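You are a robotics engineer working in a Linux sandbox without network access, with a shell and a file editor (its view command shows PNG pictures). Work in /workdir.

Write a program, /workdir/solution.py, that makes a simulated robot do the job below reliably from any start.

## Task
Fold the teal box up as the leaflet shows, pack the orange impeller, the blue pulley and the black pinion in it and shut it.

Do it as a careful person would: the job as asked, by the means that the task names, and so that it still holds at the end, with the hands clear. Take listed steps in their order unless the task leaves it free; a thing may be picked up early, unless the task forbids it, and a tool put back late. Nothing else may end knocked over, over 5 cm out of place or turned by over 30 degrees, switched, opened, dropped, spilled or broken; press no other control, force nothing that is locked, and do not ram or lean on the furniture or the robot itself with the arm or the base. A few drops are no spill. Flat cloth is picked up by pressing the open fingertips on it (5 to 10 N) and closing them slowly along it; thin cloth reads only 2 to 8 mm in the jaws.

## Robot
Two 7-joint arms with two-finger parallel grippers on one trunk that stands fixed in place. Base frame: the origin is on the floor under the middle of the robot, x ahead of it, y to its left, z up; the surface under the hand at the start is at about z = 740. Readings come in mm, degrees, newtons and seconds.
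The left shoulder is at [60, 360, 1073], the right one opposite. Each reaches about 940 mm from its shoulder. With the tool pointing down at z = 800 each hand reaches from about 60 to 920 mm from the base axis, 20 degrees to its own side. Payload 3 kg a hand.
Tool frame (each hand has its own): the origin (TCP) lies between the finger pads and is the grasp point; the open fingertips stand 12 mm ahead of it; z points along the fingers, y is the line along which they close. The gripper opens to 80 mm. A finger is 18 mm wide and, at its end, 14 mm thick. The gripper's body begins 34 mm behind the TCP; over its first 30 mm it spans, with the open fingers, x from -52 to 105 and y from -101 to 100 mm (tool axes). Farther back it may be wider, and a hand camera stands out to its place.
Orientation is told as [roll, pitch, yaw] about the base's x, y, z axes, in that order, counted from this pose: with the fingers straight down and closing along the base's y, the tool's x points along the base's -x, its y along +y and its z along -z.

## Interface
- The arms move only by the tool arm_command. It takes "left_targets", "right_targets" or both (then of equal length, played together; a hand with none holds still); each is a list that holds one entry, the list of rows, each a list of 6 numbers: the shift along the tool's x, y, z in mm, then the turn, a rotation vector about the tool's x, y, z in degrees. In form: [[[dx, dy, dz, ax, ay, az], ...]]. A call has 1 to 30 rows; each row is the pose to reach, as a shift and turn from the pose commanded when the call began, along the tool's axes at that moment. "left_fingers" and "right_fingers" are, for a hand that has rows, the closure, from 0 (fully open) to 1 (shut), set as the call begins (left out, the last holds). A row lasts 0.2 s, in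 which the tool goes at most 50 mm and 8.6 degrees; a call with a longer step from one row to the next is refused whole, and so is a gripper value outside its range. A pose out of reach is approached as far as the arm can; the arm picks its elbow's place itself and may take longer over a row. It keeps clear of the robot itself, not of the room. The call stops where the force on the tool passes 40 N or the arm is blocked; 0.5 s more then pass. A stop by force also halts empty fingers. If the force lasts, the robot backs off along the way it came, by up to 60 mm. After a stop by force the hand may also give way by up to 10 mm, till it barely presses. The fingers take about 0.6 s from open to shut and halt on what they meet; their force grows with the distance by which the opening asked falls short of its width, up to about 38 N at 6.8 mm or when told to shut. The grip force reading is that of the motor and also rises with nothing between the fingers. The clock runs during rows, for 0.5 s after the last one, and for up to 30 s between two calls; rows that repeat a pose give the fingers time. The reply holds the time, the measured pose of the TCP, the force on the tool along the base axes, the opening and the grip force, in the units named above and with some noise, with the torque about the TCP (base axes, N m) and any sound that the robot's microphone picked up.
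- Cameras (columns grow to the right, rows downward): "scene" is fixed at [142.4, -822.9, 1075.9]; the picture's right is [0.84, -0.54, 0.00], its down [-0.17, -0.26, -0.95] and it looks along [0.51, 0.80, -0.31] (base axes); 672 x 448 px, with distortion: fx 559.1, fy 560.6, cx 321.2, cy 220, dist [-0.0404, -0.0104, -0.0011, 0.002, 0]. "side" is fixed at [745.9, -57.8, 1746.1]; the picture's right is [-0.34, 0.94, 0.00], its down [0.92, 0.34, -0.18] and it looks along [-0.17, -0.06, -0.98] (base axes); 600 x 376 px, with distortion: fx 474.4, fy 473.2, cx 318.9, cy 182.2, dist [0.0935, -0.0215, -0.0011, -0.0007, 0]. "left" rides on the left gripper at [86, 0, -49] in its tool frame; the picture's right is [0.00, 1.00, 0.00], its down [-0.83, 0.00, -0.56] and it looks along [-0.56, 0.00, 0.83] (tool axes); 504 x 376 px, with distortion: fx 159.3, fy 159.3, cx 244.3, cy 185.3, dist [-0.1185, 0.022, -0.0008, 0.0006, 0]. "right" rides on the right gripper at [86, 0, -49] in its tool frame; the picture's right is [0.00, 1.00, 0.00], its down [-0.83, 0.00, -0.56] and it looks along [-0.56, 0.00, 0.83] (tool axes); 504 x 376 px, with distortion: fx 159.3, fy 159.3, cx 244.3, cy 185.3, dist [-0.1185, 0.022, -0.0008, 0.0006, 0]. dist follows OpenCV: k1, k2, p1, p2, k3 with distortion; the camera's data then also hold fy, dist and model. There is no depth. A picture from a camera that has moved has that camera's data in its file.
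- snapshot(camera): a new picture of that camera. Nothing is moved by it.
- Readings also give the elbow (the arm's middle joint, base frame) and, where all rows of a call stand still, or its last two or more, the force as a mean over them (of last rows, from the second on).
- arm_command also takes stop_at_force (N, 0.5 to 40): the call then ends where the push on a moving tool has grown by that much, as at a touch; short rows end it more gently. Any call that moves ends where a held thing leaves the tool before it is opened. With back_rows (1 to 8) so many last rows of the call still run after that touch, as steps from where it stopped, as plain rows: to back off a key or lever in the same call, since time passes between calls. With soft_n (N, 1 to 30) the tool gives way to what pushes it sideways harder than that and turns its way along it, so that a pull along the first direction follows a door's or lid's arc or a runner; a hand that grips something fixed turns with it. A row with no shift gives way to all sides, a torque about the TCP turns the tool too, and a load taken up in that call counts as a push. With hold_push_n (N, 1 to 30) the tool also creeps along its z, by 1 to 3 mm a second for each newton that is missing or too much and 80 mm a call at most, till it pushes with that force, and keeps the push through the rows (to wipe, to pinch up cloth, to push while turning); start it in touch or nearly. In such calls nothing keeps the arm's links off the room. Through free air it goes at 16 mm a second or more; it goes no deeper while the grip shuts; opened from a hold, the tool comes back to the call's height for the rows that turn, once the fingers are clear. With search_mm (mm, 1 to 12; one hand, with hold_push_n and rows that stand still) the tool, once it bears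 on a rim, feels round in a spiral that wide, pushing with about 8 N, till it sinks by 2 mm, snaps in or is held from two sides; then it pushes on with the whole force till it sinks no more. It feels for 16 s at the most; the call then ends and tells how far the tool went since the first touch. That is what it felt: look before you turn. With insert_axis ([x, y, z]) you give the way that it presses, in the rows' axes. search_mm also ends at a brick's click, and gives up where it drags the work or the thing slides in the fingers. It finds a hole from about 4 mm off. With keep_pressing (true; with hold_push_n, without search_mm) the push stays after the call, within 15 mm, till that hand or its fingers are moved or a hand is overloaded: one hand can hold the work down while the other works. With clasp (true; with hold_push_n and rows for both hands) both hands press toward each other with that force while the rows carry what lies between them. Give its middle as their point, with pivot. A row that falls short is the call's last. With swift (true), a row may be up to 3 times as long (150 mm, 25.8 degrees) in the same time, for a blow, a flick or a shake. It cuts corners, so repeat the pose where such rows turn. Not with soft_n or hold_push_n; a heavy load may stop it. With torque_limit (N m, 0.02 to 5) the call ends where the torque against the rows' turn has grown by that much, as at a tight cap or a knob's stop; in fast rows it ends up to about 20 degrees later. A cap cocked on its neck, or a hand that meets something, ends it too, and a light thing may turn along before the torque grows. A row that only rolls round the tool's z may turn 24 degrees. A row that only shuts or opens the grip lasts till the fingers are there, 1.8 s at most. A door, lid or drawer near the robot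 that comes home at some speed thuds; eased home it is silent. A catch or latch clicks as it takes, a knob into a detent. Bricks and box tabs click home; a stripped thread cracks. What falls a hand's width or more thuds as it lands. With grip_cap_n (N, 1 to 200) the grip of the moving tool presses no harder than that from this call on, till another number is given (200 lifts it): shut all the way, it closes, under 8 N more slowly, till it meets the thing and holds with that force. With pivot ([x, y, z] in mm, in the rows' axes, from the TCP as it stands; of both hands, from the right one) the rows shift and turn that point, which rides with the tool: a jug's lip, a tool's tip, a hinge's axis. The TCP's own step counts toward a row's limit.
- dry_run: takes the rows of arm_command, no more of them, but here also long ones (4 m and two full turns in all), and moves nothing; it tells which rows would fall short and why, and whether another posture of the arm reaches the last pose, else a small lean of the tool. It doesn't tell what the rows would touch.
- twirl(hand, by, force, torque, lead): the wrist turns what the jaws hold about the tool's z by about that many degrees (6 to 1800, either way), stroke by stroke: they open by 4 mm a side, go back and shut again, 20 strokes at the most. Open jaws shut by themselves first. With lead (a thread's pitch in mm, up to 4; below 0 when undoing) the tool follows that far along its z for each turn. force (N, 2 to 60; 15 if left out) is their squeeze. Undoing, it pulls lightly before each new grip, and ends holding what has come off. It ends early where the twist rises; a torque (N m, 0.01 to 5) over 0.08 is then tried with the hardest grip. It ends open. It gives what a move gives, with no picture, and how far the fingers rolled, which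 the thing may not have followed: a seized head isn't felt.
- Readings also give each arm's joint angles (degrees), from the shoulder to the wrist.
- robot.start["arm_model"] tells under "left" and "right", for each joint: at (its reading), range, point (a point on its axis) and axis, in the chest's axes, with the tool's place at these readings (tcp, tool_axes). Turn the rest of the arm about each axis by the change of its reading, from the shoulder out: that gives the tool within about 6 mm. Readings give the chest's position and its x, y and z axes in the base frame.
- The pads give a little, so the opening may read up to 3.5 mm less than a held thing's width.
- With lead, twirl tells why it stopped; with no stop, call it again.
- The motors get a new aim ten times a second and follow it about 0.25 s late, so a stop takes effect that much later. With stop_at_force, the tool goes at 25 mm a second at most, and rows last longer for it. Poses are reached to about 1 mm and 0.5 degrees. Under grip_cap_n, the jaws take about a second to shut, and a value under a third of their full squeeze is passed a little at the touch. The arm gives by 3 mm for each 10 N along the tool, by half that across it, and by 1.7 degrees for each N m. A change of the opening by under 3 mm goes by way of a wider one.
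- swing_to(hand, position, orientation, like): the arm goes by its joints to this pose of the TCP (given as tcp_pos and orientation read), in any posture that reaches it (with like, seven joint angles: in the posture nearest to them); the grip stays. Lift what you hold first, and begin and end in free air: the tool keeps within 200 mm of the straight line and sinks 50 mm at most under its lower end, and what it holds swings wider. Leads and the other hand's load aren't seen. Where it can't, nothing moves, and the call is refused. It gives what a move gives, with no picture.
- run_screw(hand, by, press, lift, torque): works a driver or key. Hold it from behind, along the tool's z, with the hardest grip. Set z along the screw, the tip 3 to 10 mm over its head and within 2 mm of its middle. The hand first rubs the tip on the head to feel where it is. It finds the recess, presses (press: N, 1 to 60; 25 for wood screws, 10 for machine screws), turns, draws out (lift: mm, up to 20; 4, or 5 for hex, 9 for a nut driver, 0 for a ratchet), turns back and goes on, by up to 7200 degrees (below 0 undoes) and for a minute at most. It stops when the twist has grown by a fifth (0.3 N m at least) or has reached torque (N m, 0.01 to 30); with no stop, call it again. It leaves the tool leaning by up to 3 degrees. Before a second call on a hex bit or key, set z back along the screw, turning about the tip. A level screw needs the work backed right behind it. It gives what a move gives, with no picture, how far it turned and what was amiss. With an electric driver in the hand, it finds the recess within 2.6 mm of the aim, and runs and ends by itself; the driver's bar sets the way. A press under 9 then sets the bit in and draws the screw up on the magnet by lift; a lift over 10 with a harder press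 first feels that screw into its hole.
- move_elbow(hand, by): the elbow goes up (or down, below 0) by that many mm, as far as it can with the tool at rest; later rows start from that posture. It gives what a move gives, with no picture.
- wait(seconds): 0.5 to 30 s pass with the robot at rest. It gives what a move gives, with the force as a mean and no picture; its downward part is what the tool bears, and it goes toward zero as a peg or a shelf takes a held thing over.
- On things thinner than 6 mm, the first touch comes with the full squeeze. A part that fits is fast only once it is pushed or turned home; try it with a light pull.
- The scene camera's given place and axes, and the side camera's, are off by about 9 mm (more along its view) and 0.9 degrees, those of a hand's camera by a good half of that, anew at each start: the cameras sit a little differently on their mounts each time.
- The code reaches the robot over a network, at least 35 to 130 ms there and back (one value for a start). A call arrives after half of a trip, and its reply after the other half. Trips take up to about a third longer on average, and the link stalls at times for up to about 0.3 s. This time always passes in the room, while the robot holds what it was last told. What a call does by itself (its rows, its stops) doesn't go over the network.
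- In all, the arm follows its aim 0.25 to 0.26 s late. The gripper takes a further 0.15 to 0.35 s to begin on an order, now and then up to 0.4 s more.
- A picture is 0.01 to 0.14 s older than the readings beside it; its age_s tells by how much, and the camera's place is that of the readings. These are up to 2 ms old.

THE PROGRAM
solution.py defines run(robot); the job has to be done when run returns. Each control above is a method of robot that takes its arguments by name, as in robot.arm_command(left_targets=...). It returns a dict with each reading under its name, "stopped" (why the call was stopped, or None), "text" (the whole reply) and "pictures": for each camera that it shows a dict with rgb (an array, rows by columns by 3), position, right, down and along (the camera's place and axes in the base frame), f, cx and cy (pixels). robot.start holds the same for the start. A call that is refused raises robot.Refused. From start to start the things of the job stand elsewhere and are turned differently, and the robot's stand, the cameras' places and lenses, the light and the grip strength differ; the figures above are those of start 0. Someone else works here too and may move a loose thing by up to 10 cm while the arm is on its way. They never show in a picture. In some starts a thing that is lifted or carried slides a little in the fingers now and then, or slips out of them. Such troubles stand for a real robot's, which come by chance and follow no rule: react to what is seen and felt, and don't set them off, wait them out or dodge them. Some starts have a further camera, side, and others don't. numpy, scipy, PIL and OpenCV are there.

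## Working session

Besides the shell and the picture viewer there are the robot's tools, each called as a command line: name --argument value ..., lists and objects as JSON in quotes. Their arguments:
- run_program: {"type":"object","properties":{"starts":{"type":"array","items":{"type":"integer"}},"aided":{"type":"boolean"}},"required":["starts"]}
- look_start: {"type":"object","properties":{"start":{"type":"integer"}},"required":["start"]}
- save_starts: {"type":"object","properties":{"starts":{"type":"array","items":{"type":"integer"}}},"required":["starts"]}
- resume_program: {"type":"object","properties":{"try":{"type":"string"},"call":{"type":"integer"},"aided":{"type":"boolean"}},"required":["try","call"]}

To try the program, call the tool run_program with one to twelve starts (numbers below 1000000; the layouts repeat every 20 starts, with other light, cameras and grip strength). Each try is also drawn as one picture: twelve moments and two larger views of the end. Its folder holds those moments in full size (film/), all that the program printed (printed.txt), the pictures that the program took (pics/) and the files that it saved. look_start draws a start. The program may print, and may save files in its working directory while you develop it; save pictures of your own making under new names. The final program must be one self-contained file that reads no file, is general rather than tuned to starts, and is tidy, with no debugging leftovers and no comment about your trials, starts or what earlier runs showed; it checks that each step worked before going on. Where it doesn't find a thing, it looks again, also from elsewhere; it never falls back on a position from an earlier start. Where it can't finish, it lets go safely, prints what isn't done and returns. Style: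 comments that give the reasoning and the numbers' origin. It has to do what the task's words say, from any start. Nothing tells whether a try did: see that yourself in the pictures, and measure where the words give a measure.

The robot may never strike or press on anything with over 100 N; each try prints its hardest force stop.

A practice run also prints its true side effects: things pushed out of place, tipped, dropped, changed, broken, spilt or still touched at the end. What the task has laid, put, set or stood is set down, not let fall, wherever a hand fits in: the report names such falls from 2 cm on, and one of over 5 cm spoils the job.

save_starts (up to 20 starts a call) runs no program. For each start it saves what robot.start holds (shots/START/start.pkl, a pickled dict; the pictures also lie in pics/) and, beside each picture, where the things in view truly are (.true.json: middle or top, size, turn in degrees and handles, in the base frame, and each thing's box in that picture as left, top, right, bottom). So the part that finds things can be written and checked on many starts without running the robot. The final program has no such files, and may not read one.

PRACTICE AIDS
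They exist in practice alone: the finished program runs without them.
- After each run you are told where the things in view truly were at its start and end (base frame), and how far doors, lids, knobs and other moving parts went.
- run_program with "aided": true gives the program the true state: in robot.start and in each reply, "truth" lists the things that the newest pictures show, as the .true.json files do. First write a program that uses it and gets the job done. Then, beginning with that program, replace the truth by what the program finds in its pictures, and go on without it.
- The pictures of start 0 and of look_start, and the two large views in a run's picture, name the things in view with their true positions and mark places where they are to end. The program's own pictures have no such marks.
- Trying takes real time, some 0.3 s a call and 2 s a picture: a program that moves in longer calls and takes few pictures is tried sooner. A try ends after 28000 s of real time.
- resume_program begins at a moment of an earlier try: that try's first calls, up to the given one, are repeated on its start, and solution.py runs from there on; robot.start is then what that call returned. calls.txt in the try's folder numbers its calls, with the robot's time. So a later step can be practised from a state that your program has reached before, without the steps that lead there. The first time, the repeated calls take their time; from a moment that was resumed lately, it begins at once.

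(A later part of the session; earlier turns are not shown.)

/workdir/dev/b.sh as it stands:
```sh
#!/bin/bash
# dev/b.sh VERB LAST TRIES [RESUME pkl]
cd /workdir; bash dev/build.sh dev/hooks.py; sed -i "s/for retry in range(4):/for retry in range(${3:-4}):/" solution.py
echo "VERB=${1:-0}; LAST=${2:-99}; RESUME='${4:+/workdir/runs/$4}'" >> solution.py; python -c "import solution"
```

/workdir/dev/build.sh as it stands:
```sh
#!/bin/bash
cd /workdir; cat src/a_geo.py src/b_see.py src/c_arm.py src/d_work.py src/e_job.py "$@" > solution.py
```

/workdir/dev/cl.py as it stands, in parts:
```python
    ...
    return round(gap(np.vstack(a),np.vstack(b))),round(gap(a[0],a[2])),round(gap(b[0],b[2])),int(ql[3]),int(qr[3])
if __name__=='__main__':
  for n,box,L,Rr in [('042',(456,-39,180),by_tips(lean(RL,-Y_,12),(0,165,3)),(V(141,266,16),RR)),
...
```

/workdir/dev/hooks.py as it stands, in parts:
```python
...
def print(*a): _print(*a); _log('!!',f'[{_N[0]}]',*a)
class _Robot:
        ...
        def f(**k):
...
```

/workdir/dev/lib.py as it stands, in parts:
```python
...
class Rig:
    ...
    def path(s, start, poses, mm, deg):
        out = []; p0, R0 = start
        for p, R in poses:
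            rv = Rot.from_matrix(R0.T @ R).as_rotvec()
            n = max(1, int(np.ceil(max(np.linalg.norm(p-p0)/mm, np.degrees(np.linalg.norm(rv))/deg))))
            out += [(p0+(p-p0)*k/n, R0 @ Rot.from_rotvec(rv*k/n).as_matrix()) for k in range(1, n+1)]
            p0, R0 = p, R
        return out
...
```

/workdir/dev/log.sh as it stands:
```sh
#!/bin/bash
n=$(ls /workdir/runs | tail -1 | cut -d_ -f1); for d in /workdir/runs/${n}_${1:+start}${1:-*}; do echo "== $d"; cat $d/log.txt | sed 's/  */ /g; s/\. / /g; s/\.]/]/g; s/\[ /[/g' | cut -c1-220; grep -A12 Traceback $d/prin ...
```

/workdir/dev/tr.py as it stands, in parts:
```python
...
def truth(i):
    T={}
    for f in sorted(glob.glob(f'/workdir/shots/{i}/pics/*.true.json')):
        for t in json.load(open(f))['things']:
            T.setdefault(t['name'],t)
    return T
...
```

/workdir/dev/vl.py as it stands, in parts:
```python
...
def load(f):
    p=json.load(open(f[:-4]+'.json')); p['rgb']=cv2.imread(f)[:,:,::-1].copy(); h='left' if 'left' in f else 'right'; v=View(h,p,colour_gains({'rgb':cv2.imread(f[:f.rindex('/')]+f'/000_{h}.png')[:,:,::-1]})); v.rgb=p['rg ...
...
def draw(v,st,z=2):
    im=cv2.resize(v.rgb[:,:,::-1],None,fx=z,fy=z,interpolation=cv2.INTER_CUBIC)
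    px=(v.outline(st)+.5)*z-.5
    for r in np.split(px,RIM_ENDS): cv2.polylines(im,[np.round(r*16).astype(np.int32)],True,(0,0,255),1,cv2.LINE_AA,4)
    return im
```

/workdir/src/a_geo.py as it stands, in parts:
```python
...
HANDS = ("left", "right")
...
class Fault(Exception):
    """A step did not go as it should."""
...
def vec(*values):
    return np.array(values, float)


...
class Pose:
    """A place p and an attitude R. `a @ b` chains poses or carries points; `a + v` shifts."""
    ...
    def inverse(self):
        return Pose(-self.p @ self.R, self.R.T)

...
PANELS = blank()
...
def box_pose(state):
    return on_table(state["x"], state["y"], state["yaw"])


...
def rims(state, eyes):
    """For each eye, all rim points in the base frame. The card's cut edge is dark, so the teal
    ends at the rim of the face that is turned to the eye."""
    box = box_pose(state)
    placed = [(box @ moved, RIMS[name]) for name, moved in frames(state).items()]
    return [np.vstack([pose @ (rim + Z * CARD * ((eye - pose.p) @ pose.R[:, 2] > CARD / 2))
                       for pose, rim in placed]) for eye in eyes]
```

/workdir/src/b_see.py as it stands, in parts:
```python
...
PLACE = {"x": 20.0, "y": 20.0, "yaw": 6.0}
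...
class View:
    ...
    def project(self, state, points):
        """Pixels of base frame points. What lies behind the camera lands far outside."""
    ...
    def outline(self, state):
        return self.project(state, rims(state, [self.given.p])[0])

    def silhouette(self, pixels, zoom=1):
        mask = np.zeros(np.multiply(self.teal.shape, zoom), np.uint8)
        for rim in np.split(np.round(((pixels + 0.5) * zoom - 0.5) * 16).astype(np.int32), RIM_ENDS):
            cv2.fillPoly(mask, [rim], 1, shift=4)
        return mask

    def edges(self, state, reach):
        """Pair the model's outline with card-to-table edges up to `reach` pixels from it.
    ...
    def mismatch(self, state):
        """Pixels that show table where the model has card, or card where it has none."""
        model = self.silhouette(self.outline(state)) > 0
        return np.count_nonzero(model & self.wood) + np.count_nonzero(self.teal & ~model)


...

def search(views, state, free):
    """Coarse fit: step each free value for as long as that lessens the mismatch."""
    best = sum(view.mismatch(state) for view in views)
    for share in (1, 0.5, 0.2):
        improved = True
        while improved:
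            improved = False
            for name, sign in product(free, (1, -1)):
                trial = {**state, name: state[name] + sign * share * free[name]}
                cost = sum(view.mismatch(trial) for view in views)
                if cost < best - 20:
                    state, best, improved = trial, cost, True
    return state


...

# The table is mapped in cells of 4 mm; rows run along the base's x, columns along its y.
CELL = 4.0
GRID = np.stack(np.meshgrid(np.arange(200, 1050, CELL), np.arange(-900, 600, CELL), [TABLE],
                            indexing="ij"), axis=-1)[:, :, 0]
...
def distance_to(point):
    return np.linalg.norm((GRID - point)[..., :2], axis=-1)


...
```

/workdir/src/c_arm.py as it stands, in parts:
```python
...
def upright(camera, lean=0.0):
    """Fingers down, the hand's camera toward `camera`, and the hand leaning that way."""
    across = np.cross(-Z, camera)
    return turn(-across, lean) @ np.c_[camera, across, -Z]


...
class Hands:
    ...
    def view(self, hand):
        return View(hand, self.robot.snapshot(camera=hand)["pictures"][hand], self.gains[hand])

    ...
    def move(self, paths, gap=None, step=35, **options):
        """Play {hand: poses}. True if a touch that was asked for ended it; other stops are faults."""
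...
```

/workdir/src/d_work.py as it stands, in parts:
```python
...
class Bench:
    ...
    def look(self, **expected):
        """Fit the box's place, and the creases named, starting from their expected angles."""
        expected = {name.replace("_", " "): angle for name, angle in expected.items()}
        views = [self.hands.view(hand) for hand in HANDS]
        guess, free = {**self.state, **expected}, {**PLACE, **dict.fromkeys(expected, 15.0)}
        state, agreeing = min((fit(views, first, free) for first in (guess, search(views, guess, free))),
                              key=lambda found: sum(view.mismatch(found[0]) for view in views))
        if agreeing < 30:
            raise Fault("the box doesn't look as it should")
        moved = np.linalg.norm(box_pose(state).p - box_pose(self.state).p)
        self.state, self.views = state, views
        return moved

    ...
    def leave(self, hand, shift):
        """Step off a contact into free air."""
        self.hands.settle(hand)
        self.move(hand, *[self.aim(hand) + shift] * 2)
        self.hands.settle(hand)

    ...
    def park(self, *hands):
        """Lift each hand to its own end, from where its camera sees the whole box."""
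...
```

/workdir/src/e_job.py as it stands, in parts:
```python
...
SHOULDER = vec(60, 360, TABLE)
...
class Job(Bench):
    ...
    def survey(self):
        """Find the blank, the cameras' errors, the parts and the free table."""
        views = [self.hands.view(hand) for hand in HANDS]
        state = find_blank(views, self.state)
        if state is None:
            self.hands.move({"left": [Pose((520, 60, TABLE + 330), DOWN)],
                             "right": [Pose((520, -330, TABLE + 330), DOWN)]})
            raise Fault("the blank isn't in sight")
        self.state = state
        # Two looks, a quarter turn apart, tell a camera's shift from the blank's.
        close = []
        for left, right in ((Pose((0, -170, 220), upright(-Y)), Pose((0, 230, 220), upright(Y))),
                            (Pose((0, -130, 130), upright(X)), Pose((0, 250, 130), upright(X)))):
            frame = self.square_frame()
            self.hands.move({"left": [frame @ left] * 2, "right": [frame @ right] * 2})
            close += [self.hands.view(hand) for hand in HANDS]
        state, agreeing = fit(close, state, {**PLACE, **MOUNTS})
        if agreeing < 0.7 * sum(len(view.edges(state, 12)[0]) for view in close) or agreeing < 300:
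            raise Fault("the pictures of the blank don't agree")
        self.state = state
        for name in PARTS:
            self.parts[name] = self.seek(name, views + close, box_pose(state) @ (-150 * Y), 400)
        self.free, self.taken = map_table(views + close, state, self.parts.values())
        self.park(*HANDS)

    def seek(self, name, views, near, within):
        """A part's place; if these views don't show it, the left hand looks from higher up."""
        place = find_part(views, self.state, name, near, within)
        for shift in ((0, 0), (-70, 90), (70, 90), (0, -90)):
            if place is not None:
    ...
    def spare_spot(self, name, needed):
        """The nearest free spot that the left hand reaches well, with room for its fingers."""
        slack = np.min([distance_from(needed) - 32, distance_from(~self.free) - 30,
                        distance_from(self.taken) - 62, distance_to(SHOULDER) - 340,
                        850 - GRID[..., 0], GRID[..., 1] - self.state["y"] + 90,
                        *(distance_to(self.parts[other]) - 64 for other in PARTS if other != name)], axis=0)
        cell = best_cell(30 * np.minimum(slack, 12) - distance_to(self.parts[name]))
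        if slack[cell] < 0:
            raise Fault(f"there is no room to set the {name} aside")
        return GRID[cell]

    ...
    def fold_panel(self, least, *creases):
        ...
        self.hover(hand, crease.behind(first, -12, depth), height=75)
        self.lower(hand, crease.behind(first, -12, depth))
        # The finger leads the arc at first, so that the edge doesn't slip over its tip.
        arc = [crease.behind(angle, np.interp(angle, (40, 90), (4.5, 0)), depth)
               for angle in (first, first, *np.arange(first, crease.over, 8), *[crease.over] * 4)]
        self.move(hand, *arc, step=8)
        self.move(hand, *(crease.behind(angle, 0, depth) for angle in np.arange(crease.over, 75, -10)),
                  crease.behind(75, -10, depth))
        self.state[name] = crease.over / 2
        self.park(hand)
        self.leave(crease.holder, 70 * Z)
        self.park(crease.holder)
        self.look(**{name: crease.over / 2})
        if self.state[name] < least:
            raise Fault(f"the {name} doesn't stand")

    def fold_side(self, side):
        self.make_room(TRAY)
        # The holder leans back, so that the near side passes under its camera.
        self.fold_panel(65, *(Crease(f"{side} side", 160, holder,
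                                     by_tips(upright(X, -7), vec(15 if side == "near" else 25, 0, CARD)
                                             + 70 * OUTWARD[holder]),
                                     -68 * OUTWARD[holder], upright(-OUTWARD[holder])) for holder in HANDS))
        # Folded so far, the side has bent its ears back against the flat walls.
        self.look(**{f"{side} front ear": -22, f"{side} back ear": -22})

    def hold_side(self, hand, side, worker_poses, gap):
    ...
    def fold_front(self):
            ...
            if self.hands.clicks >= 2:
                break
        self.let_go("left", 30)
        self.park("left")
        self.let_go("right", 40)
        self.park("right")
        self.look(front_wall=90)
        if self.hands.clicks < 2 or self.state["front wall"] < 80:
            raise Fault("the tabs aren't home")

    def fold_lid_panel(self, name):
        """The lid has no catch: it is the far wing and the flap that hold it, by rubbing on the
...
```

```bash
cd /workdir; bash dev/log.sh 15; bash dev/log.sh 0; cat dev/vl.py; cat dev/t8.py; ls runs/056_start2 runs/056_start2/pics | head -60
```

```text
== /workdir/runs/056_start15
#0 find the blank and the parts call 0 t=0
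#1 fold the near side call 9 t=12
 aside impeller [434 91 740]
 to [648 112 740]
 aside pulley [703 47 740]
 to [720 68 740]
 aside pinion [686 -54 740]
 :: 43 left hand out of reach, approached as far as the arm can: row 9 (row 9: the arm is stretched; short by 4.0 mm and 2.0 degrees)
!! [43] Trying to fold the near side: a pose is out of reach
end 47 81.6
== /workdir/runs/056_start0
#0 find the blank and the parts call 0 t=0
#1 fold the near side call 9 t=12
 aside impeller [557 135 740]
 to [604 256 740]
 aside pinion [636 109 740]
 to [712 144 740]
 room 10 45 0
 look 46 644,-147,155 mv0 err 1,2,0 n 150 | 
 look 55 651,-151,154 mv7 err 0,1,-0 n 96 ns~12 | 
 look 65 650,-151,153 mv1 err -0,1,0 n 343 ns~58 | 
!! [65] Trying to fold the near side: the near side doesn't stand
end 67 116.5
import sys,time,json,glob; sys.path.insert(0,'dev')
exec(open('src/a_geo.py').read()); exec(open('src/b_see.py').read())
from tr import *
np.set_printoptions(suppress=True,precision=1,linewidth=200)
def load(f):
    p=json.load(open(f[:-4]+'.json')); p['rgb']=cv2.imread(f)[:,:,::-1].copy(); h='left' if 'left' in f else 'right'; v=View(h,p,colour_gains({'rgb':cv2.imread(f[:f.rindex('/')]+f'/000_{h}.png')[:,:,::-1]})); v.rgb=p['rgb']; v.f=f; return v
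def views(d): return [load(f) for f in sorted(glob.glob(d+'/pics/*left.png')+glob.glob(d+'/pics/*right.png'))]
def draw(v,st,z=2):
    im=cv2.resize(v.rgb[:,:,::-1],None,fx=z,fy=z,interpolation=cv2.INTER_CUBIC)
    px=(v.outline(st)+.5)*z-.5
    for r in np.split(px,RIM_ENDS): cv2.polylines(im,[np.round(r*16).astype(np.int32)],True,(0,0,255),1,cv2.LINE_AA,4)
    return im
# offline planning check on all layouts
exec(open('dev/vl.py').read())
for f in ('c_arm','d_work','e_job'): exec(open(f'src/{f}.py').read())
N={'impeller':'orange impeller','pinion':'black pinion','pulley':'blue pulley'}; ims=[]
class Rb: pass
class Stop(Exception): pass
for i in range(20):
    V=sum((views(f'shots/{k}') for k in (i,i+20,i+40)),[]); T=truth(i); b=T['teal box']; rb=Rb(); rb.start=start(i); J=Job(rb)
    J.state.update(x=b['centre'][0],y=b['centre'][1],yaw=b['yaw']); J.parts={k:vec(*T[N[k]]['centre'][:2],TABLE) for k in PARTS}
    J.free,J.taken=map_table(V,J.state,J.parts.values()); g1,g2=J.best_place(TRAY),J.best_place(LID)
    need=J.swept(g1)|cover(g1,TRAY['fingers']); all_=need|cover(g2,LID['fingers']); im=np.dstack([J.free*120,J.free*160,J.free*200+J.taken*255]).astype(np.uint8); im[all_]=im[all_]*.6+(0,60,0); out=[]
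    for r in np.split(cells(rims(J.state,[Z])[0]),RIM_ENDS): cv2.polylines(im,[r],True,(120,120,0))
    for n in sorted(PARTS,key=lambda p:-J.parts[p][1]):
        p=J.parts[n]; cv2.circle(im,tuple(map(int,cells(p))),6,(255,0,0),1)
        if (all_&(distance_to(p)<32)).any():
            try: J.parts[n]=J.spare_spot(n,all_); out.append(n[:3]); cv2.line(im,tuple(map(int,cells(p))),tuple(map(int,cells(J.parts[n]))),(0,0,0)); cv2.circle(im,tuple(map(int,cells(J.parts[n]))),6,(255,0,0),-1)
            except Fault: out.append('NOROOM')
    cv2.putText(im,str(i),(105,20),0,.6,(255,255,255)); ims.append(im[:180,80:350])
    R=[]
    def stance(*plans):
        box=box_pose(J.state); R.append(' '.join('%.0f/%d/%d'%J.hands.best_elbows([(box@l,box@r) for l,r in product(p['left'],p['right'])]) for p in plans)); raise Stop
    J.stance=stance; J.make_room=lambda s:0; J.park=lambda *a:0; J.look=lambda **k:0
    for k,(w,s) in enumerate(J.steps()):
        if k==0 or 'pack' in w: continue
        if k>=2: g=g1 if k<8 else g2; J.state.update(x=g.p[0],y=g.p[1],yaw=180)
        if 'shut' in w: J.state['back wall']=21
        try: s()
        except Stop: pass
    print(i,b['centre'][:2],b['yaw'],g1.p[:2],g2.p[:2],out,R[0],'|',[r.split('/')[0] for r in R[1:]] if i else R[1:],flush=True)
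cv2.imwrite('dev/v/a.png',np.vstack([np.hstack(ims[k:k+5]) for k in range(0,20,5)]))
runs/056_start2:
calls.txt
film
film.png
log.txt
looks.pkl
pics
printed.txt
solution.py
step0.pkl
step1.pkl
step10.pkl
step11.pkl
step12.pkl
step13.pkl
step14.pkl
step15.pkl
step2.pkl
step3.pkl
step4.pkl
step5.pkl
step6.pkl
step7.pkl
step8.pkl
step9.pkl
verbose.txt

runs/056_start2/pics:
000_left.json
000_left.png
000_right.json
000_right.png
000_scene.json
000_scene.png
000_side.json
000_side.png
001_left.json
001_left.png
002_right.json
002_right.png
004_left.json
004_left.png
005_right.json
005_right.png
008_left.json
008_left.png
009_right.json
009_right.png
013_left.json
013_left.png
014_right.json
014_right.png
016_left.json
016_left.png
031_left.json
031_left.png
048_left.json
048_left.png
049_right.json
049_right.png
```

```bash
cd /workdir; for s in 2 15 0; do ls -l --time-style=full-iso runs/056_start$s/{step0.pkl,step1.pkl,log.txt,film.png,pics/001_left.png} | awk '{print $7,$9}'; done; cat runs/056_start2/printed.txt; python - <<'E'
import pickle
S=pickle.load(open('/workdir/runs/056_start2/looks.pkl','rb'))
print(len(S)); c,st,T=S[-1]
for k,v in T.items(): print(k,{a:b for a,b in v.items() if a in('centre','now','yaw','at')})
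E
```

```text
00:00:00.000000000 runs/056_start2/film.png
20:06:41.132664068 runs/056_start2/log.txt
00:00:00.000000000 runs/056_start2/pics/001_left.png
19:49:31.203615678 runs/056_start2/step0.pkl
19:49:46.988847883 runs/056_start2/step1.pkl
00:00:00.000000000 runs/056_start15/film.png
19:50:54.907669711 runs/056_start15/log.txt
00:00:00.000000000 runs/056_start15/pics/001_left.png
19:49:22.365561630 runs/056_start15/step0.pkl
19:49:38.240684916 runs/056_start15/step1.pkl
00:00:00.000000000 runs/056_start0/film.png
19:51:49.704266455 runs/056_start0/log.txt
00:00:00.000000000 runs/056_start0/pics/001_left.png
19:49:31.336142133 runs/056_start0/step0.pkl
19:49:48.889579617 runs/056_start0/step1.pkl
ALL STEPS DONE
63
teal box {'centre': [511.0, -48.0, 741.0], 'yaw': 180.0, 'at': 452}
orange impeller {'centre': [550.0, -65.0, 755.0], 'yaw': 84.0, 'at': 452}
teal box inside {'yaw': 180.0, 'at': 452}
blue pulley {'centre': [512.0, -5.0, 756.0], 'yaw': 173.0, 'at': 452}
black pinion {'centre': [478.0, -62.0, 756.0], 'yaw': -95.0, 'at': 452}
teal box back wall {'centre': [511.0, -135.0, 767.0], 'now': 90.6, 'at': 452}
teal box left back ear {'centre': [564.0, -130.0, 767.0], 'now': 93.0, 'at': 452}
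teal box left side {'centre': [593.0, -48.0, 767.0], 'now': 89.5, 'at': 449}
box leaflet {'centre': [835.0, -209.0, 873.0], 'yaw': -92.0, 'at': 313}
teal box right back ear {'centre': [458.0, -129.0, 767.0], 'now': 93.8, 'at': 452}
teal box lid {'centre': [511.0, -53.0, 790.0], 'now': 91.4, 'at': 452}
teal box left lid wing {'centre': [589.0, -50.0, 770.0], 'now': 87.9, 'at': 449}
teal box right side {'centre': [429.0, -54.0, 767.0], 'now': 88.8, 'at': 438}
teal box right lid wing {'centre': [435.0, -50.0, 770.0], 'now': 92.4, 'at': 452}
teal box front wall {'centre': [511.0, 39.0, 767.0], 'now': 89.5, 'at': 452}
teal box left front ear {'centre': [564.0, 35.0, 767.0], 'now': 89.6, 'at': 452}
teal box right front ear {'centre': [459.0, 35.0, 767.0], 'now': 89.6, 'at': 452}
teal box inner wall {'centre': [511.0, 31.0, 768.0], 'now': 97.5, 'at': 452}
teal box wall top {'centre': [511.0, 35.0, 793.0], 'now': 81.6, 'at': 452}
teal box lid flap {'centre': [511.0, 28.0, 766.0], 'now': 89.0, 'at': 452}
pointed turret {'centre': [500.0, -655.0, 770.0], 'yaw': -90.0, 'at': 344}
```

```bash
cd /workdir; python - <<'E'
import sys; sys.path.insert(0,'dev')
from tr import *
import numpy as np
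for i in range(20):
    T=truth(i); b=T['teal box']
    o=[]
    for n in ('orange impeller','black pinion','blue pulley'):
        c=T[n]['centre']; o.append(f"({c[0]:.0f},{c[1]:.0f}) L{np.hypot(c[0]-60,c[1]-360):.0f} R{np.hypot(c[0]-60,c[1]+360):.0f}")
    print(i,b['centre'][:2],b['yaw'],' | '.join(o),[ (k,v['centre'][:2]) for k,v in T.items() if not k.startswith('teal') and k not in ('orange impeller','black pinion','blue pulley')])
E
```

```text
0 [643.0, -149.0] 155.0 (558,134) L547 R701 | (635,109) L627 R742 | (665,211) L623 R832 []
1 [450.0, -61.0] -168.0 (746,129) L724 R842 | (607,115) L599 R724 | (499,186) L472 R701 [('box leaflet', [788.0, -185.0])]
2 [580.0, -120.0] 170.0 (476,163) L460 R668 | (599,138) L583 R734 | (633,243) L585 R832 [('box leaflet', [835.0, -209.0])]
3 [523.0, -204.0] -179.0 (431,131) L436 R615 | (605,73) L616 R696 | (500,218) L462 R726 []
4 [462.0, -231.0] 164.0 (560,32) L598 R635 | (497,112) L502 R643 | (421,93) L449 R579 [('box leaflet', [860.0, -130.0])]
5 [517.0, -173.0] 178.0 (746,88) L738 R819 | (649,82) L651 R736 | (518,101) L526 R650 []
6 [634.0, -141.0] 146.0 (729,137) L705 R833 | (489,184) L464 R693 | (420,29) L489 R530 []
7 [562.0, -63.0] 176.0 (437,135) L439 R622 | (713,214) L669 R869 | (511,227) L470 R740 [('box leaflet', [848.0, -197.0])]
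8 [505.0, -224.0] -169.0 (418,25) L490 R526 | (684,-7) L724 R717 | (581,70) L596 R676 []
9 [648.0, -224.0] -176.0 (558,130) L549 R699 | (624,35) L651 R689 | (799,151) L768 R898 []
10 [590.0, -52.0] -172.0 (569,101) L571 R687 | (769,99) L756 R845 | (584,201) L548 R768 [('box leaflet', [837.0, -191.0])]
11 [594.0, -193.0] -169.0 (613,176) L583 R770 | (520,135) L512 R676 | (684,91) L680 R770 [('box leaflet', [874.0, -284.0])]
12 [490.0, -113.0] -153.0 (437,178) L419 R657 | (557,146) L541 R709 | (646,99) L641 R744 [('box leaflet', [864.0, -95.0])]
13 [513.0, -187.0] 158.0 (743,111) L727 R830 | (570,73) L585 R669 | (637,161) L610 R777 [('box leaflet', [836.0, -215.0])]
14 [628.0, -177.0] 165.0 (483,95) L499 R621 | (683,104) L674 R777 | (779,44) L785 R825 [('box leaflet', [941.0, -222.0])]
15 [534.0, -124.0] 174.0 (431,88) L460 R582 | (683,-52) L747 R695 | (701,48) L713 R760 [('box leaflet', [809.0, -328.0])]
16 [558.0, -53.0] -161.0 (556,214) L517 R759 | (428,203) L400 R673 | (641,189) L606 R799 []
17 [521.0, -100.0] 147.0 (489,151) L477 R667 | (640,182) L607 R794 | (562,163) L539 R725 []
18 [487.0, -48.0] -178.0 (395,95) L427 R565 | (660,122) L645 R770 | (584,207) L546 R772 [('box leaflet', [806.0, -251.0])]
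19 [472.0, -176.0] -159.0 (572,61) L593 R663 | (453,148) L447 R642 | (649,-33) L708 R674 []
```

```bash
cd /workdir; python - <<'E'
import re
s=open('src/b_see.py').read()
old=s[s.index("def search(views"):s.index("# The table is mapped")]
new='''def misfit(views, state, guess):
    """The mismatch, and a price for each crease that strays from its guess: as card on card shows
    no edge, a hidden panel would otherwise swing anywhere to cover a few stray pixels."""
    return (sum(view.mismatch(state) for view in views)
            + 0.1 * sum((state[name] - guess[name]) ** 2 for name in PANELS))


def search(views, guess, free):
    """Coarse fit: step each free value (name: spread) for as long as that lessens the misfit."""
    state, best = guess, misfit(views, guess, guess)
    for share in (1, 0.5, 0.2):
        improved = True
        while improved:
            improved = False
            for name, sign in product(free, (1, -1)):
                trial = {**state, name: state[name] + sign * share * free[name]}
                cost = misfit(views, trial, guess)
                if cost < best - 20:
                    state, best, improved = trial, cost, True
    return state


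def fit(views, state, free):
    """Fine fit of the free values (name: spread) to the edges. Also gives how many edges agree."""
    spread = vec(*free.values())
    first = values = vec(*(state[name] for name in free))

    def errors(trial_values, pairs, scale):
        trial = {**state, **dict(zip(free, trial_values))}
        off = np.concatenate([(view.project(trial, points[found]) * normals).sum(axis=1) - target
                              for view, points, (found, normals, target)
                              in zip(views, rims(trial, [view.given.p for view in views]), pairs)])
        # Cauchy's loss: an edge that is far off has been paired wrongly, and counts little.
        return np.r_[np.sign(off) * scale * np.sqrt(np.log1p((off / scale) ** 2)),
                     2 * (trial_values - first) / spread]

    for reach in (12, 6, 3, 3):
        pairs = [view.edges(state, reach) for view in views]
        result = least_squares(errors, values, x_scale=spread, max_nfev=10, args=(pairs, reach / 4))
        values = result.x
        state = {**state, **dict(zip(free, values))}
    return state, np.count_nonzero(abs(result.fun[:-len(free)]) < 0.75)


'''
open('src/b_see.py','w').write(s.replace(old,new))
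s=open('src/d_work.py').read()
s=s.replace("key=lambda found: sum(view.mismatch(found[0]) for view in views))","key=lambda found: misfit(views, found[0], guess))")
open('src/d_work.py','w').write(s)
E
cat > dev/t10.py <<'E'
# offline re-look: python dev/t10.py run call k=v ... (draws dev/v/a.png)
exec(open('dev/vl.py').read())
import pickle
def tn(n): return 'teal box '+n.replace('near','right').replace('far','left').replace('t wing','t lid wing').replace('flap','lid flap')
def relook(run,call,exp,off=None,show=True):
    S=pickle.load(open(f'runs/{run}/looks.pkl','rb')); i=[k for k,s in enumerate(S) if s[0]==call][0]
    st=dict(S[i][1]); T=S[i][2]
    for n in PANELS:
        if tn(n) in T: st[n]=T[tn(n)]['now']
    st.update({k:S[max(i-1,0)][1][k] for k in PLACE})
    if off is not None: st['x']+=off[0]; st['y']+=off[1]; st['yaw']+=off[2]
    V=[load(f'runs/{run}/pics/{call-1:03d}_left.png'),load(f'runs/{run}/pics/{call:03d}_right.png')]
    guess={**st,**exp}; free={**PLACE,**dict.fromkeys(exp,15.)}; t=time.time()
    s,n=min((fit(V,f,free) for f in (guess,search(V,guess,free))),key=lambda f:misfit(V,f[0],guess))
    b=T['teal box']; d=box_pose(s).inverse()@vec(*b['centre'])
    print(run,call,'err',d[:2],'%.1f'%((s['yaw']-b['yaw']+180)%360-180),'n',n,'mis',misfit(V,s,s),{k:(round(s[k]),T.get(tn(k),{}).get('now')) for k in exp},'%.1fs'%(time.time()-t))
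    if show: cv2.imwrite('dev/v/a.png',np.hstack([draw(v,s)[:540] for v in V]))
    return s
if __name__=='__main__' and len(sys.argv)>2:
    relook(sys.argv[1],int(sys.argv[2]),{a.split('=')[0].replace('_',' '):float(a.split('=')[1]) for a in sys.argv[3:]})
E
cat > dev/t11.py <<'E'
import sys; sys.argv=sys.argv[:1]; exec(open('dev/t10.py').read())
r='056_start2'
relook('056_start0',65,{'near side':80,'near front ear':-18,'near back ear':-18})
relook('056_start0',55,{'near side':17})
relook(r,54,{'near side':17})
relook(r,64,{'near side':80,'near front ear':-18,'near back ear':-18})
relook(r,114,{'far side':80,'far front ear':-18,'far back ear':-18})
relook(r,189,{'near front ear':77,'near side':78})
relook(r,189,{'near front ear':20,'near side':78})
relook(r,66,{'near front ear':77,'near side':78})
relook(r,119,{'near back ear':93,'near side':78})
relook(r,119,{'far back ear':93,'far side':78})
relook(r,119,{'far front ear':77,'far side':78})
relook(r,213,{'far front ear':77,'far side':78})
relook(r,236,{'front wall':78,'wall top':21,'inner wall':9})
relook(r,253,{'front wall':90})
relook(r,351,{'flap':76})
relook(r,321,{'flap':76})
relook(r,289,{'far wing':46})
relook(r,256,{'near wing':90})
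relook(r,444,{'lid':71})
relook(r,452,{'lid':90,'back wall':90})
for c in (119,267,354,434):
  for o in ((100,0,0),(-70,70,20),(0,-100,-25)): relook(r,c,{},o)
E
python dev/t11.py
```

```text
Traceback (most recent call last):
  File "/workdir/dev/t11.py", line 3, in <module>
    relook('056_start0',65,{'near side':80,'near front ear':-18,'near back ear':-18})
    ~~~~~~^^^^^^^^^^^^^^^^^^^^^^^^^^^^^^^^^^^^^^^^^^^^^^^^^^^^^^^^^^^^^^^^^^^^^^^^^^^
  File "<string>", line 12, in relook
  File "<string>", line 6, in load
FileNotFoundError: [Errno 2] No such file or directory: 'runs/056_start0/pics/064_left.json'
```

```bash
cd /workdir; ls runs/056_start0/pics/*.png | xargs -n1 basename | tr '\n' ' '; echo; ls runs/056_start2/pics/*.png | xargs -n1 basename | tr '\n' ' '; sed -n 60,68p runs/056_start0/calls.txt | cut -c1-150
```

```text
000_left.png 000_right.png 000_scene.png 000_side.png 001_left.png 002_right.png 004_left.png 005_right.png 008_left.png 009_right.png 013_left.png 014_right.png 016_left.png 031_left.png 050_left.png 051_right.png 057_left.png 058_right.png 068_left.png 069_right.png 081_left.png 082_right.png 
000_left.png 000_right.png 000_scene.png 000_side.png 001_left.png 002_right.png 004_left.png 005_right.png 008_left.png 009_right.png 013_left.png 014_right.png 016_left.png 031_left.png 048_left.png 049_right.png 055_left.png 056_right.png 067_left.png 068_right.png 080_left.png 081_right.png 082_left.png 083_right.png 086_left.png 087_right.png 089_left.png 090_right.png 095_left.png 096_right.png 102_left.png 103_right.png 109_left.png 110_right.png 116_left.png 117_right.png 127_left.png 128_right.png 139_left.png 140_right.png 141_left.png 142_right.png 144_left.png 145_right.png 150_left.png 151_right.png 155_left.png 156_right.png 168_left.png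 169_right.png 171_left.png 172_right.png 178_left.png 179_right.png 183_left.png 184_right.png 196_left.png 197_right.png 199_left.png 200_right.png 205_left.png 206_right.png 211_left.png 212_right.png 222_left.png 223_right.png 225_left.png 226_right.png 231_left.png 232_right.png 237_left.png 238_right.png 248_left.png 249_right.png 251_left.png 252_right.png 258_left.png 259_right.png 263_left.png 264_right.png 273_left.png 274_right.png 292_left.png 293_right.png 295_left.png 296_right.png 300_left.png 301_right.png 307_left.png 308_right.png 316_left.png 317_right.png 327_left.png 328_right.png 330_left.png 331_right.png 334_left.png 335_right.png 341_left.png 342_right.png 350_left.png 351_right.png 361_left.png 362_right.png 364_left.png 365_right.png 369_left.png 370_right.png 376_left.png 377_right.png 385_left.png 386_right.png 396_left.png 397_right.png 399_left.png 400_right.png 405_left.png 406_right.png 411_left.png 412_right.png 422_left.png 423_right.png 425_left.png 426_right.png 428_left.png 439_left.png 441_left.png 442_right.png 444_left.png 454_left.png 457_left.png 458_right.png 460_left.png 470_left.png 472_left.png 473_right.png 477_left.png 478_right.png 483_left.png 484_right.png 493_left.png 494_right.png 502_left.png 503_right.png 60 104.8 s arm_command
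61 106.6 s arm_command
62 107.9 s arm_command
63 111.7 s arm_command
64 111.7 s snapshot
65 111.8 s snapshot
66 114.4 s arm_command
67 116.5 s arm_command
```

```bash
cd /workdir; python - <<'E'
s=open('dev/t10.py').read()
s=s.replace("V=[load(f'runs/{run}/pics/{call-1:03d}_left.png'),load(f'runs/{run}/pics/{call:03d}_right.png')]","V=pair(run,call)")
s=s.replace("def relook(","""def pair(run,call):
    C=[int(l.split()[0]) for l in open(f'runs/{run}/calls.txt') if 'snapshot' in l]; F=sorted(f for f in glob.glob(f'runs/{run}/pics/*.png') if '/000_' not in f); k=C.index(call)
    return [load(F[k-1]),load(F[k])]
def relook(""")
open('dev/t10.py','w').write(s)
E
python dev/t11.py
```

```text
056_start0 65 err [-0.1  1.4] 0.4 n 328 mis 3495.0 {'near side': (80, 77.5), 'near front ear': (-17, -15.8), 'near back ear': (-17, -15.8)} 0.4s
056_start0 55 err [0.2 1.2] -0.2 n 91 mis 150.0 {'near side': (12, 12.4)} 0.4s
056_start2 54 err [0.9 1.1] -0.3 n 83 mis 424.0 {'near side': (14, 14.5)} 0.6s
056_start2 64 err [1.  2.4] -0.1 n 327 mis 3224.0 {'near side': (78, 78.3), 'near front ear': (-19, -18.5), 'near back ear': (-18, -18.5)} 0.5s
056_start2 114 err [0.7 1.9] -0.5 n 348 mis 4406.0 {'far side': (76, 77.0), 'far front ear': (-10, -10.1), 'far back ear': (-9, -10.1)} 0.6s
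056_start2 189 err [0.8 1.9] 0.0 n 270 mis 4799.0 {'near front ear': (79, 79.6), 'near side': (79, 79.0)} 0.4s
056_start2 189 err [0.8 2. ] 0.0 n 272 mis 4798.0 {'near front ear': (30, 79.6), 'near side': (78, 79.0)} 0.4s
056_start2 66 err [1.  2.5] -0.1 n 310 mis 3431.0 {'near front ear': (76, -18.5), 'near side': (78, 78.3)} 0.3s
056_start2 119 err [1.  1.9] -0.4 n 332 mis 4791.0 {'near back ear': (93, -18.4), 'near side': (77, 78.3)} 0.3s
056_start2 119 err [0.7 2. ] -0.4 n 332 mis 4787.0 {'far back ear': (93, -10.1), 'far side': (76, 77.0)} 0.3s
056_start2 119 err [0.7 2. ] -0.4 n 332 mis 4875.0 {'far front ear': (77, -10.1), 'far side': (76, 77.0)} 0.3s
056_start2 213 err [1.  1.5] -0.1 n 279 mis 4705.0 {'far front ear': (79, 83.2), 'far side': (78, 77.6)} 0.3s
056_start2 236 err [1.  1.1] -0.4 n 156 mis 1708.0 {'front wall': (77, 75.8), 'wall top': (21, 23.3), 'inner wall': (9, 9.5)} 0.4s
056_start2 253 err [1.1 2.1] -0.3 n 256 mis 4712.0 {'front wall': (95, 89.5)} 0.3s
056_start2 351 err [1.3 3.5] -0.1 n 290 mis 5118.0 {'flap': (82, 79.7)} 0.4s
056_start2 321 err [1.2 1.5] -0.2 n 340 mis 5186.0 {'flap': (9, 0.1)} 0.5s
056_start2 289 err [1.2 1.9] 0.3 n 310 mis 4357.0 {'far wing': (52, 0.3)} 0.4s
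056_start2 256 err [1.2 1.7] -0.3 n 224 mis 4977.0 {'near wing': (51, 0.1)} 0.4s
056_start2 444 err [0.1 1.7] 0.3 n 99 mis 5128.0 {'lid': (72, 71.2)} 0.3s
056_start2 452 err [1.4 0.1] -0.1 n 308 mis 4029.0 {'lid': (97, 91.4), 'back wall': (92, 90.6)} 0.4s
056_start2 119 err [0.9 2. ] -0.4 n 345 mis 4434.0 {} 0.3s
056_start2 119 err [0.9 2. ] -0.4 n 344 mis 4432.0 {} 0.4s
056_start2 119 err [0.9 2. ] -0.4 n 344 mis 4432.0 {} 0.3s
056_start2 267 err [1.3 3. ] -0.2 n 147 mis 1267.0 {} 0.3s
056_start2 267 err [1.1 2.5] -0.2 n 138 mis 1445.0 {} 0.4s
056_start2 267 err [1.3 3. ] -0.2 n 150 mis 1274.0 {} 0.4s
056_start2 354 err [1.3 3.7] -0.2 n 294 mis 5022.0 {} 0.4s
056_start2 354 err [1.3 3.7] -0.2 n 293 mis 5023.0 {} 0.4s
056_start2 354 err [1.3 3.7] -0.2 n 293 mis 5023.0 {} 0.4s
056_start2 434 err [0.7 1.8] 0.5 n 176 mis 6393.0 {} 0.4s
056_start2 434 err [0.7 1.8] 0.4 n 176 mis 6393.0 {} 0.4s
056_start2 434 err [0.7 1.8] 0.4 n 176 mis 6393.0 {} 0.4s
```

```bash
cd /workdir; cat > dev/t12.py <<'E'
import sys; sys.argv=sys.argv[:1]; exec(open('dev/t10.py').read())
r='056_start2'
def curve(c,name):
    s=relook(r,c,{},show=False); V=pair(r,c)
    m=[[v.mismatch({**s,name:a}) for a in range(-20,121,10)] for v in V]
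    print(name,round(s[name]),[list(map(int,np.subtract(q,min(q)))) for q in m]); return s,V
for c,n in ((66,'near front ear'),(189,'near front ear'),(119,'near back ear'),(140,'near back ear'),(119,'far back ear'),(165,'far back ear'),(119,'far front ear'),(213,'far front ear'),(256,'near wing'),(286,'near wing'),(289,'far wing'),(318,'far wing'),(351,'flap'),(452,'lid')): s,V=curve(c,n)
ims=[]
for c in (119,452):
    s=relook(r,c,{},show=False); row=[]
    for v in pair(r,c):
        m=v.silhouette(v.outline(s))>0; im=v.rgb[:,:,::-1].copy(); im[m&v.wood]=(0,0,255); im[v.teal&~m]=(255,0,255); row.append(cv2.resize(im[:270],None,fx=1.5,fy=1.5))
    ims.append(np.hstack(row))
cv2.imwrite('dev/v/a.png',np.vstack(ims))
E
python dev/t12.py | grep -v err
```

```text
near front ear -18 [[0, 124, 196, 198, 192, 190, 190, 196, 195, 199, 201, 201, 205, 206, 211], [0, 0, 0, 0, 0, 0, 0, 0, 0, 0, 0, 0, 0, 0, 0]]
near front ear 80 [[658, 573, 417, 230, 87, 0, 24, 22, 19, 17, 17, 15, 13, 13, 5], [0, 0, 0, 0, 0, 0, 0, 0, 0, 0, 0, 0, 0, 0, 0]]
near back ear -18 [[0, 0, 0, 0, 0, 0, 0, 0, 0, 0, 0, 0, 0, 0, 0], [0, 71, 192, 262, 342, 335, 334, 336, 336, 339, 343, 345, 347, 348, 349]]
near back ear 95 [[0, 0, 0, 0, 0, 0, 0, 0, 0, 0, 0, 0, 0, 0, 0], [428, 336, 211, 81, 5, 5, 5, 4, 4, 3, 2, 2, 0, 0, 0]]
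far back ear -10 [[0, 0, 0, 0, 0, 0, 0, 0, 0, 0, 0, 0, 0, 0, 0], [108, 0, 88, 196, 301, 342, 343, 346, 348, 350, 351, 351, 351, 351, 353]]
far back ear 94 [[5, 1, 0, 0, 0, 0, 0, 0, 0, 0, 0, 0, 0, 0, 0], [505, 424, 316, 177, 62, 18, 17, 19, 19, 19, 19, 19, 8, 0, 0]]
far front ear -10 [[152, 0, 114, 248, 371, 459, 436, 438, 439, 439, 440, 443, 446, 449, 451], [0, 0, 0, 0, 0, 0, 0, 0, 0, 0, 0, 0, 0, 0, 0]]
far front ear 83 [[668, 574, 413, 232, 83, 0, 16, 18, 15, 15, 11, 8, 8, 2, 2], [0, 0, 0, 0, 0, 0, 0, 0, 0, 0, 0, 0, 0, 0, 0]]
near wing 0 [[0, 0, 0, 0, 0, 0, 0, 0, 0, 0, 0, 0, 0, 0, 0], [261, 51, 0, 66, 166, 203, 186, 156, 240, 454, 743, 1113, 1514, 1660, 1660]]
near wing 93 [[0, 0, 0, 0, 0, 0, 0, 0, 0, 0, 0, 0, 0, 0, 0], [716, 942, 1120, 1266, 1364, 1395, 1334, 1206, 1009, 740, 388, 0, 1, 272, 262]]
far wing 0 [[0, 0, 0, 0, 0, 0, 0, 0, 0, 0, 0, 0, 0, 0, 0], [282, 63, 0, 111, 205, 250, 251, 189, 216, 421, 698, 1047, 1450, 1652, 1651]]
far wing 45 [[0, 0, 0, 0, 0, 0, 0, 0, 0, 0, 0, 0, 0, 0, 0], [514, 351, 179, 125, 130, 99, 25, 0, 187, 468, 815, 1211, 1639, 1819, 1823]]
flap 80 [[0, 0, 0, 0, 0, 0, 0, 0, 0, 0, 0, 0, 0, 0, 0], [3382, 3573, 3641, 3591, 3417, 3060, 2575, 1932, 1188, 382, 4, 4, 0, 0, 0]]
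lid 91 [[0, 0, 0, 0, 0, 0, 0, 2, 171, 284, 207, 0, 0, 117, 114], [129, 106, 86, 73, 63, 54, 49, 27, 27, 15, 5, 0, 0, 0, 0]]
```

View /workdir/dev/v/a.png

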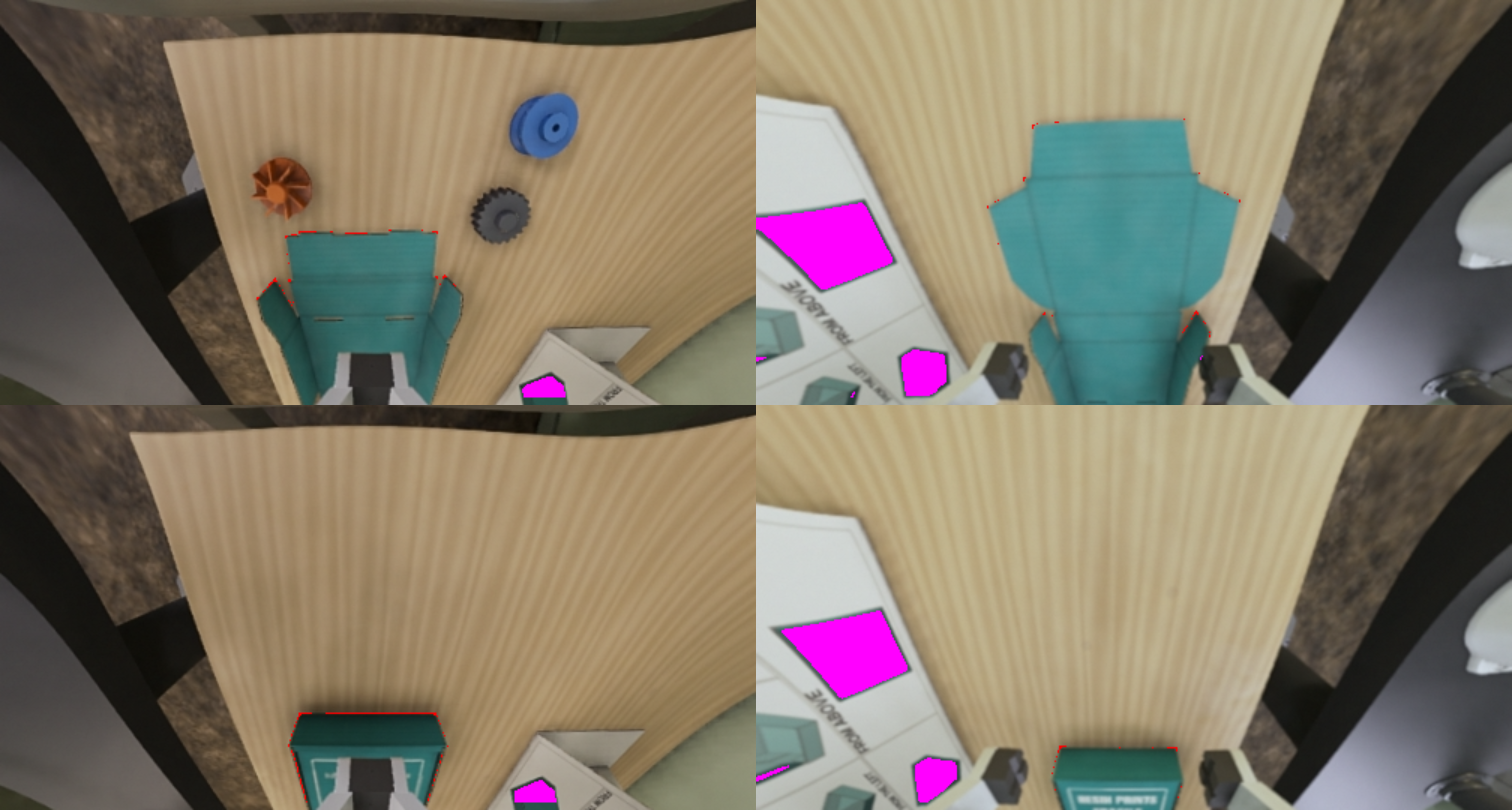

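```bash
cd /workdir; python - <<'E'
s=open('src/b_see.py').read()
old=s[s.index("def misfit(views"):s.index("def fit(views")]
new='''def misfit(views, state, guess):
    """The mismatch, and a price for each crease that strays from its guess. Card on card shows no
    edge, so a hidden panel would swing anywhere for a few stray pixels; one that sticks out where
    it shouldn't costs 200 and more."""
    return (sum(view.mismatch(state) for view in views)
            + sum(min(80, 0.1 * (state[name] - guess[name]) ** 2) for name in PANELS))


def search(views, guess, free):
    """Coarse fit: step each free value (name: spread) for as long as that lessens the misfit.
    Once the box's place is near, the creases are also tried over their whole range."""
    state, best = guess, misfit(views, guess, guess)
    for share, angles in ((1, ()), (0.5, ()), (0.2, range(-20, 121, 10))):
        improved = True
        while improved:
            improved = False
            for name, spread in free.items():
                steps = state[name] + share * spread, state[name] - share * spread
                for value in (*steps, *(angles if name in PANELS else ())):
                    cost = misfit(views, {**state, name: value}, guess)
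                    if cost < best - 20:
                        state, best, improved = {**state, name: value}, cost, True
    return state


'''
open('src/b_see.py','w').write(s.replace(old,new))
s=open('src/e_job.py').read()
s=s.replace('''        self.state[name] = crease.over / 2
        self.park(hand)
        self.leave(crease.holder, 70 * Z)
        self.park(crease.holder)
        self.look(**{name: crease.over / 2})
''','''        self.state[name] = crease.over / 2
        self.park(hand)
        self.leave(crease.holder, 70 * Z)
        self.park(crease.holder)
        # Folded so far, a side has bent its ears back against the flat walls.
        ears = {ear: -15 for ear, panel in PANELS.items() if panel.parent == name}
        self.look(**{name: crease.over / 2}, **ears)
''')
s=s.replace('''        # Folded so far, the side has bent its ears back against the flat walls.
        self.look(**{f"{side} front ear": -22, f"{side} back ear": -22})
''','')
s=s.replace("distance_to(SHOULDER) - 340,\n                        850 - GRID[..., 0],","distance_to(SHOULDER) - 340,\n                        765 - distance_to(SHOULDER),")
s=s.replace('''        self.park(*HANDS)
        self.look(back_wall=90, lid=90)
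        if self.state["back wall"] + self.state["lid"] < 176:
''','''        self.park(*HANDS)
        # From the side, the lid's far edge shows against the table.
        self.move("left", *[Pose((0, -30, 150), upright(X))] * 2)
        self.look(back_wall=90, lid=90, flap=90, near_wing=90, far_wing=90)
        if self.state["back wall"] + self.state["lid"] < 176:
''')
open('src/e_job.py','w').write(s)
E
python dev/t11.py | cut -c12-150
```

```text
65 err [-0.1  1.4] 0.4 n 328 mis 3495.0 {'near side': (80, 77.5), 'near front ear': (-17, -15.8), 'near back ear': (-17, -15.8)} 0.8s
55 err [0.2 1.2] -0.2 n 91 mis 150.0 {'near side': (12, 12.4)} 0.5s
54 err [0.9 1.2] -0.3 n 83 mis 427.0 {'near side': (14, 14.5)} 0.7s
64 err [1.  2.4] -0.1 n 327 mis 3224.0 {'near side': (78, 78.3), 'near front ear': (-19, -18.5), 'near back ear': (-18, -18.5)} 0.6s
114 err [0.7 1.9] -0.5 n 348 mis 4406.0 {'far side': (76, 77.0), 'far front ear': (-10, -10.1), 'far back ear': (-9, -10.1)} 0.9s
189 err [0.8 1.9] 0.0 n 270 mis 4799.0 {'near front ear': (79, 79.6), 'near side': (79, 79.0)} 0.6s
189 err [0.8 2. ] 0.0 n 272 mis 4798.0 {'near front ear': (30, 79.6), 'near side': (78, 79.0)} 0.7s
66 err [0.9 2.5] -0.1 n 331 mis 3218.0 {'near front ear': (-19, -18.5), 'near side': (78, 78.3)} 0.7s
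119 err [1. 2.] -0.4 n 346 mis 4441.0 {'near back ear': (-18, -18.4), 'near side': (78, 78.3)} 0.6s
119 err [0.8 2. ] -0.4 n 346 mis 4440.0 {'far back ear': (-10, -10.1), 'far side': (76, 77.0)} 0.6s
119 err [0.8 2. ] -0.4 n 346 mis 4437.0 {'far front ear': (-10, -10.1), 'far side': (76, 77.0)} 0.6s
213 err [1.  1.5] -0.1 n 279 mis 4705.0 {'far front ear': (79, 83.2), 'far side': (78, 77.6)} 0.6s
236 err [1.  1.1] -0.4 n 156 mis 1708.0 {'front wall': (77, 75.8), 'wall top': (21, 23.3), 'inner wall': (9, 9.5)} 0.8s
253 err [1.1 2.1] -0.3 n 256 mis 4712.0 {'front wall': (95, 89.5)} 0.5s
351 err [1.3 3.5] -0.1 n 290 mis 5118.0 {'flap': (82, 79.7)} 0.5s
321 err [1.2 1.6] -0.2 n 343 mis 5184.0 {'flap': (8, 0.1)} 0.5s
289 err [1.2 2.1] 0.3 n 337 mis 4189.0 {'far wing': (1, 0.3)} 0.4s
256 err [1.2 1.8] -0.3 n 249 mis 4817.0 {'near wing': (-1, 0.1)} 0.7s
444 err [0.1 1.7] 0.3 n 99 mis 5128.0 {'lid': (72, 71.2)} 0.5s
452 err [1.3 0.1] -0.0 n 331 mis 4033.0 {'lid': (87, 91.4), 'back wall': (93, 90.6)} 0.6s
119 err [0.9 2. ] -0.4 n 345 mis 4434.0 {} 0.6s
119 err [0.9 2. ] -0.4 n 344 mis 4432.0 {} 0.5s
119 err [0.9 2. ] -0.4 n 344 mis 4432.0 {} 0.5s
267 err [1.3 3. ] -0.2 n 147 mis 1267.0 {} 0.6s
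267 err [1.1 2.5] -0.2 n 138 mis 1445.0 {} 0.7s
267 err [1.3 3. ] -0.2 n 150 mis 1274.0 {} 0.7s
354 err [1.3 3.7] -0.2 n 294 mis 5022.0 {} 0.6s
354 err [1.3 3.7] -0.2 n 293 mis 5023.0 {} 0.4s
354 err [1.3 3.7] -0.2 n 293 mis 5023.0 {} 0.5s
434 err [0.7 1.8] 0.5 n 176 mis 6393.0 {} 0.5s
434 err [0.7 1.8] 0.4 n 176 mis 6393.0 {} 0.6s
434 err [0.7 1.8] 0.4 n 176 mis 6393.0 {} 0.6s
```

```bash
cd /workdir; python - <<'E'
s=open('src/e_job.py').read()
s=s.replace('''            raise Fault("the tabs aren't home")
''','''            raise Fault("the tabs aren't home")
        self.state["front wall"] = 90.0
''')
open('src/e_job.py','w').write(s)
E
bash dev/b.sh 0 99 2
```

```text
(no output)
```

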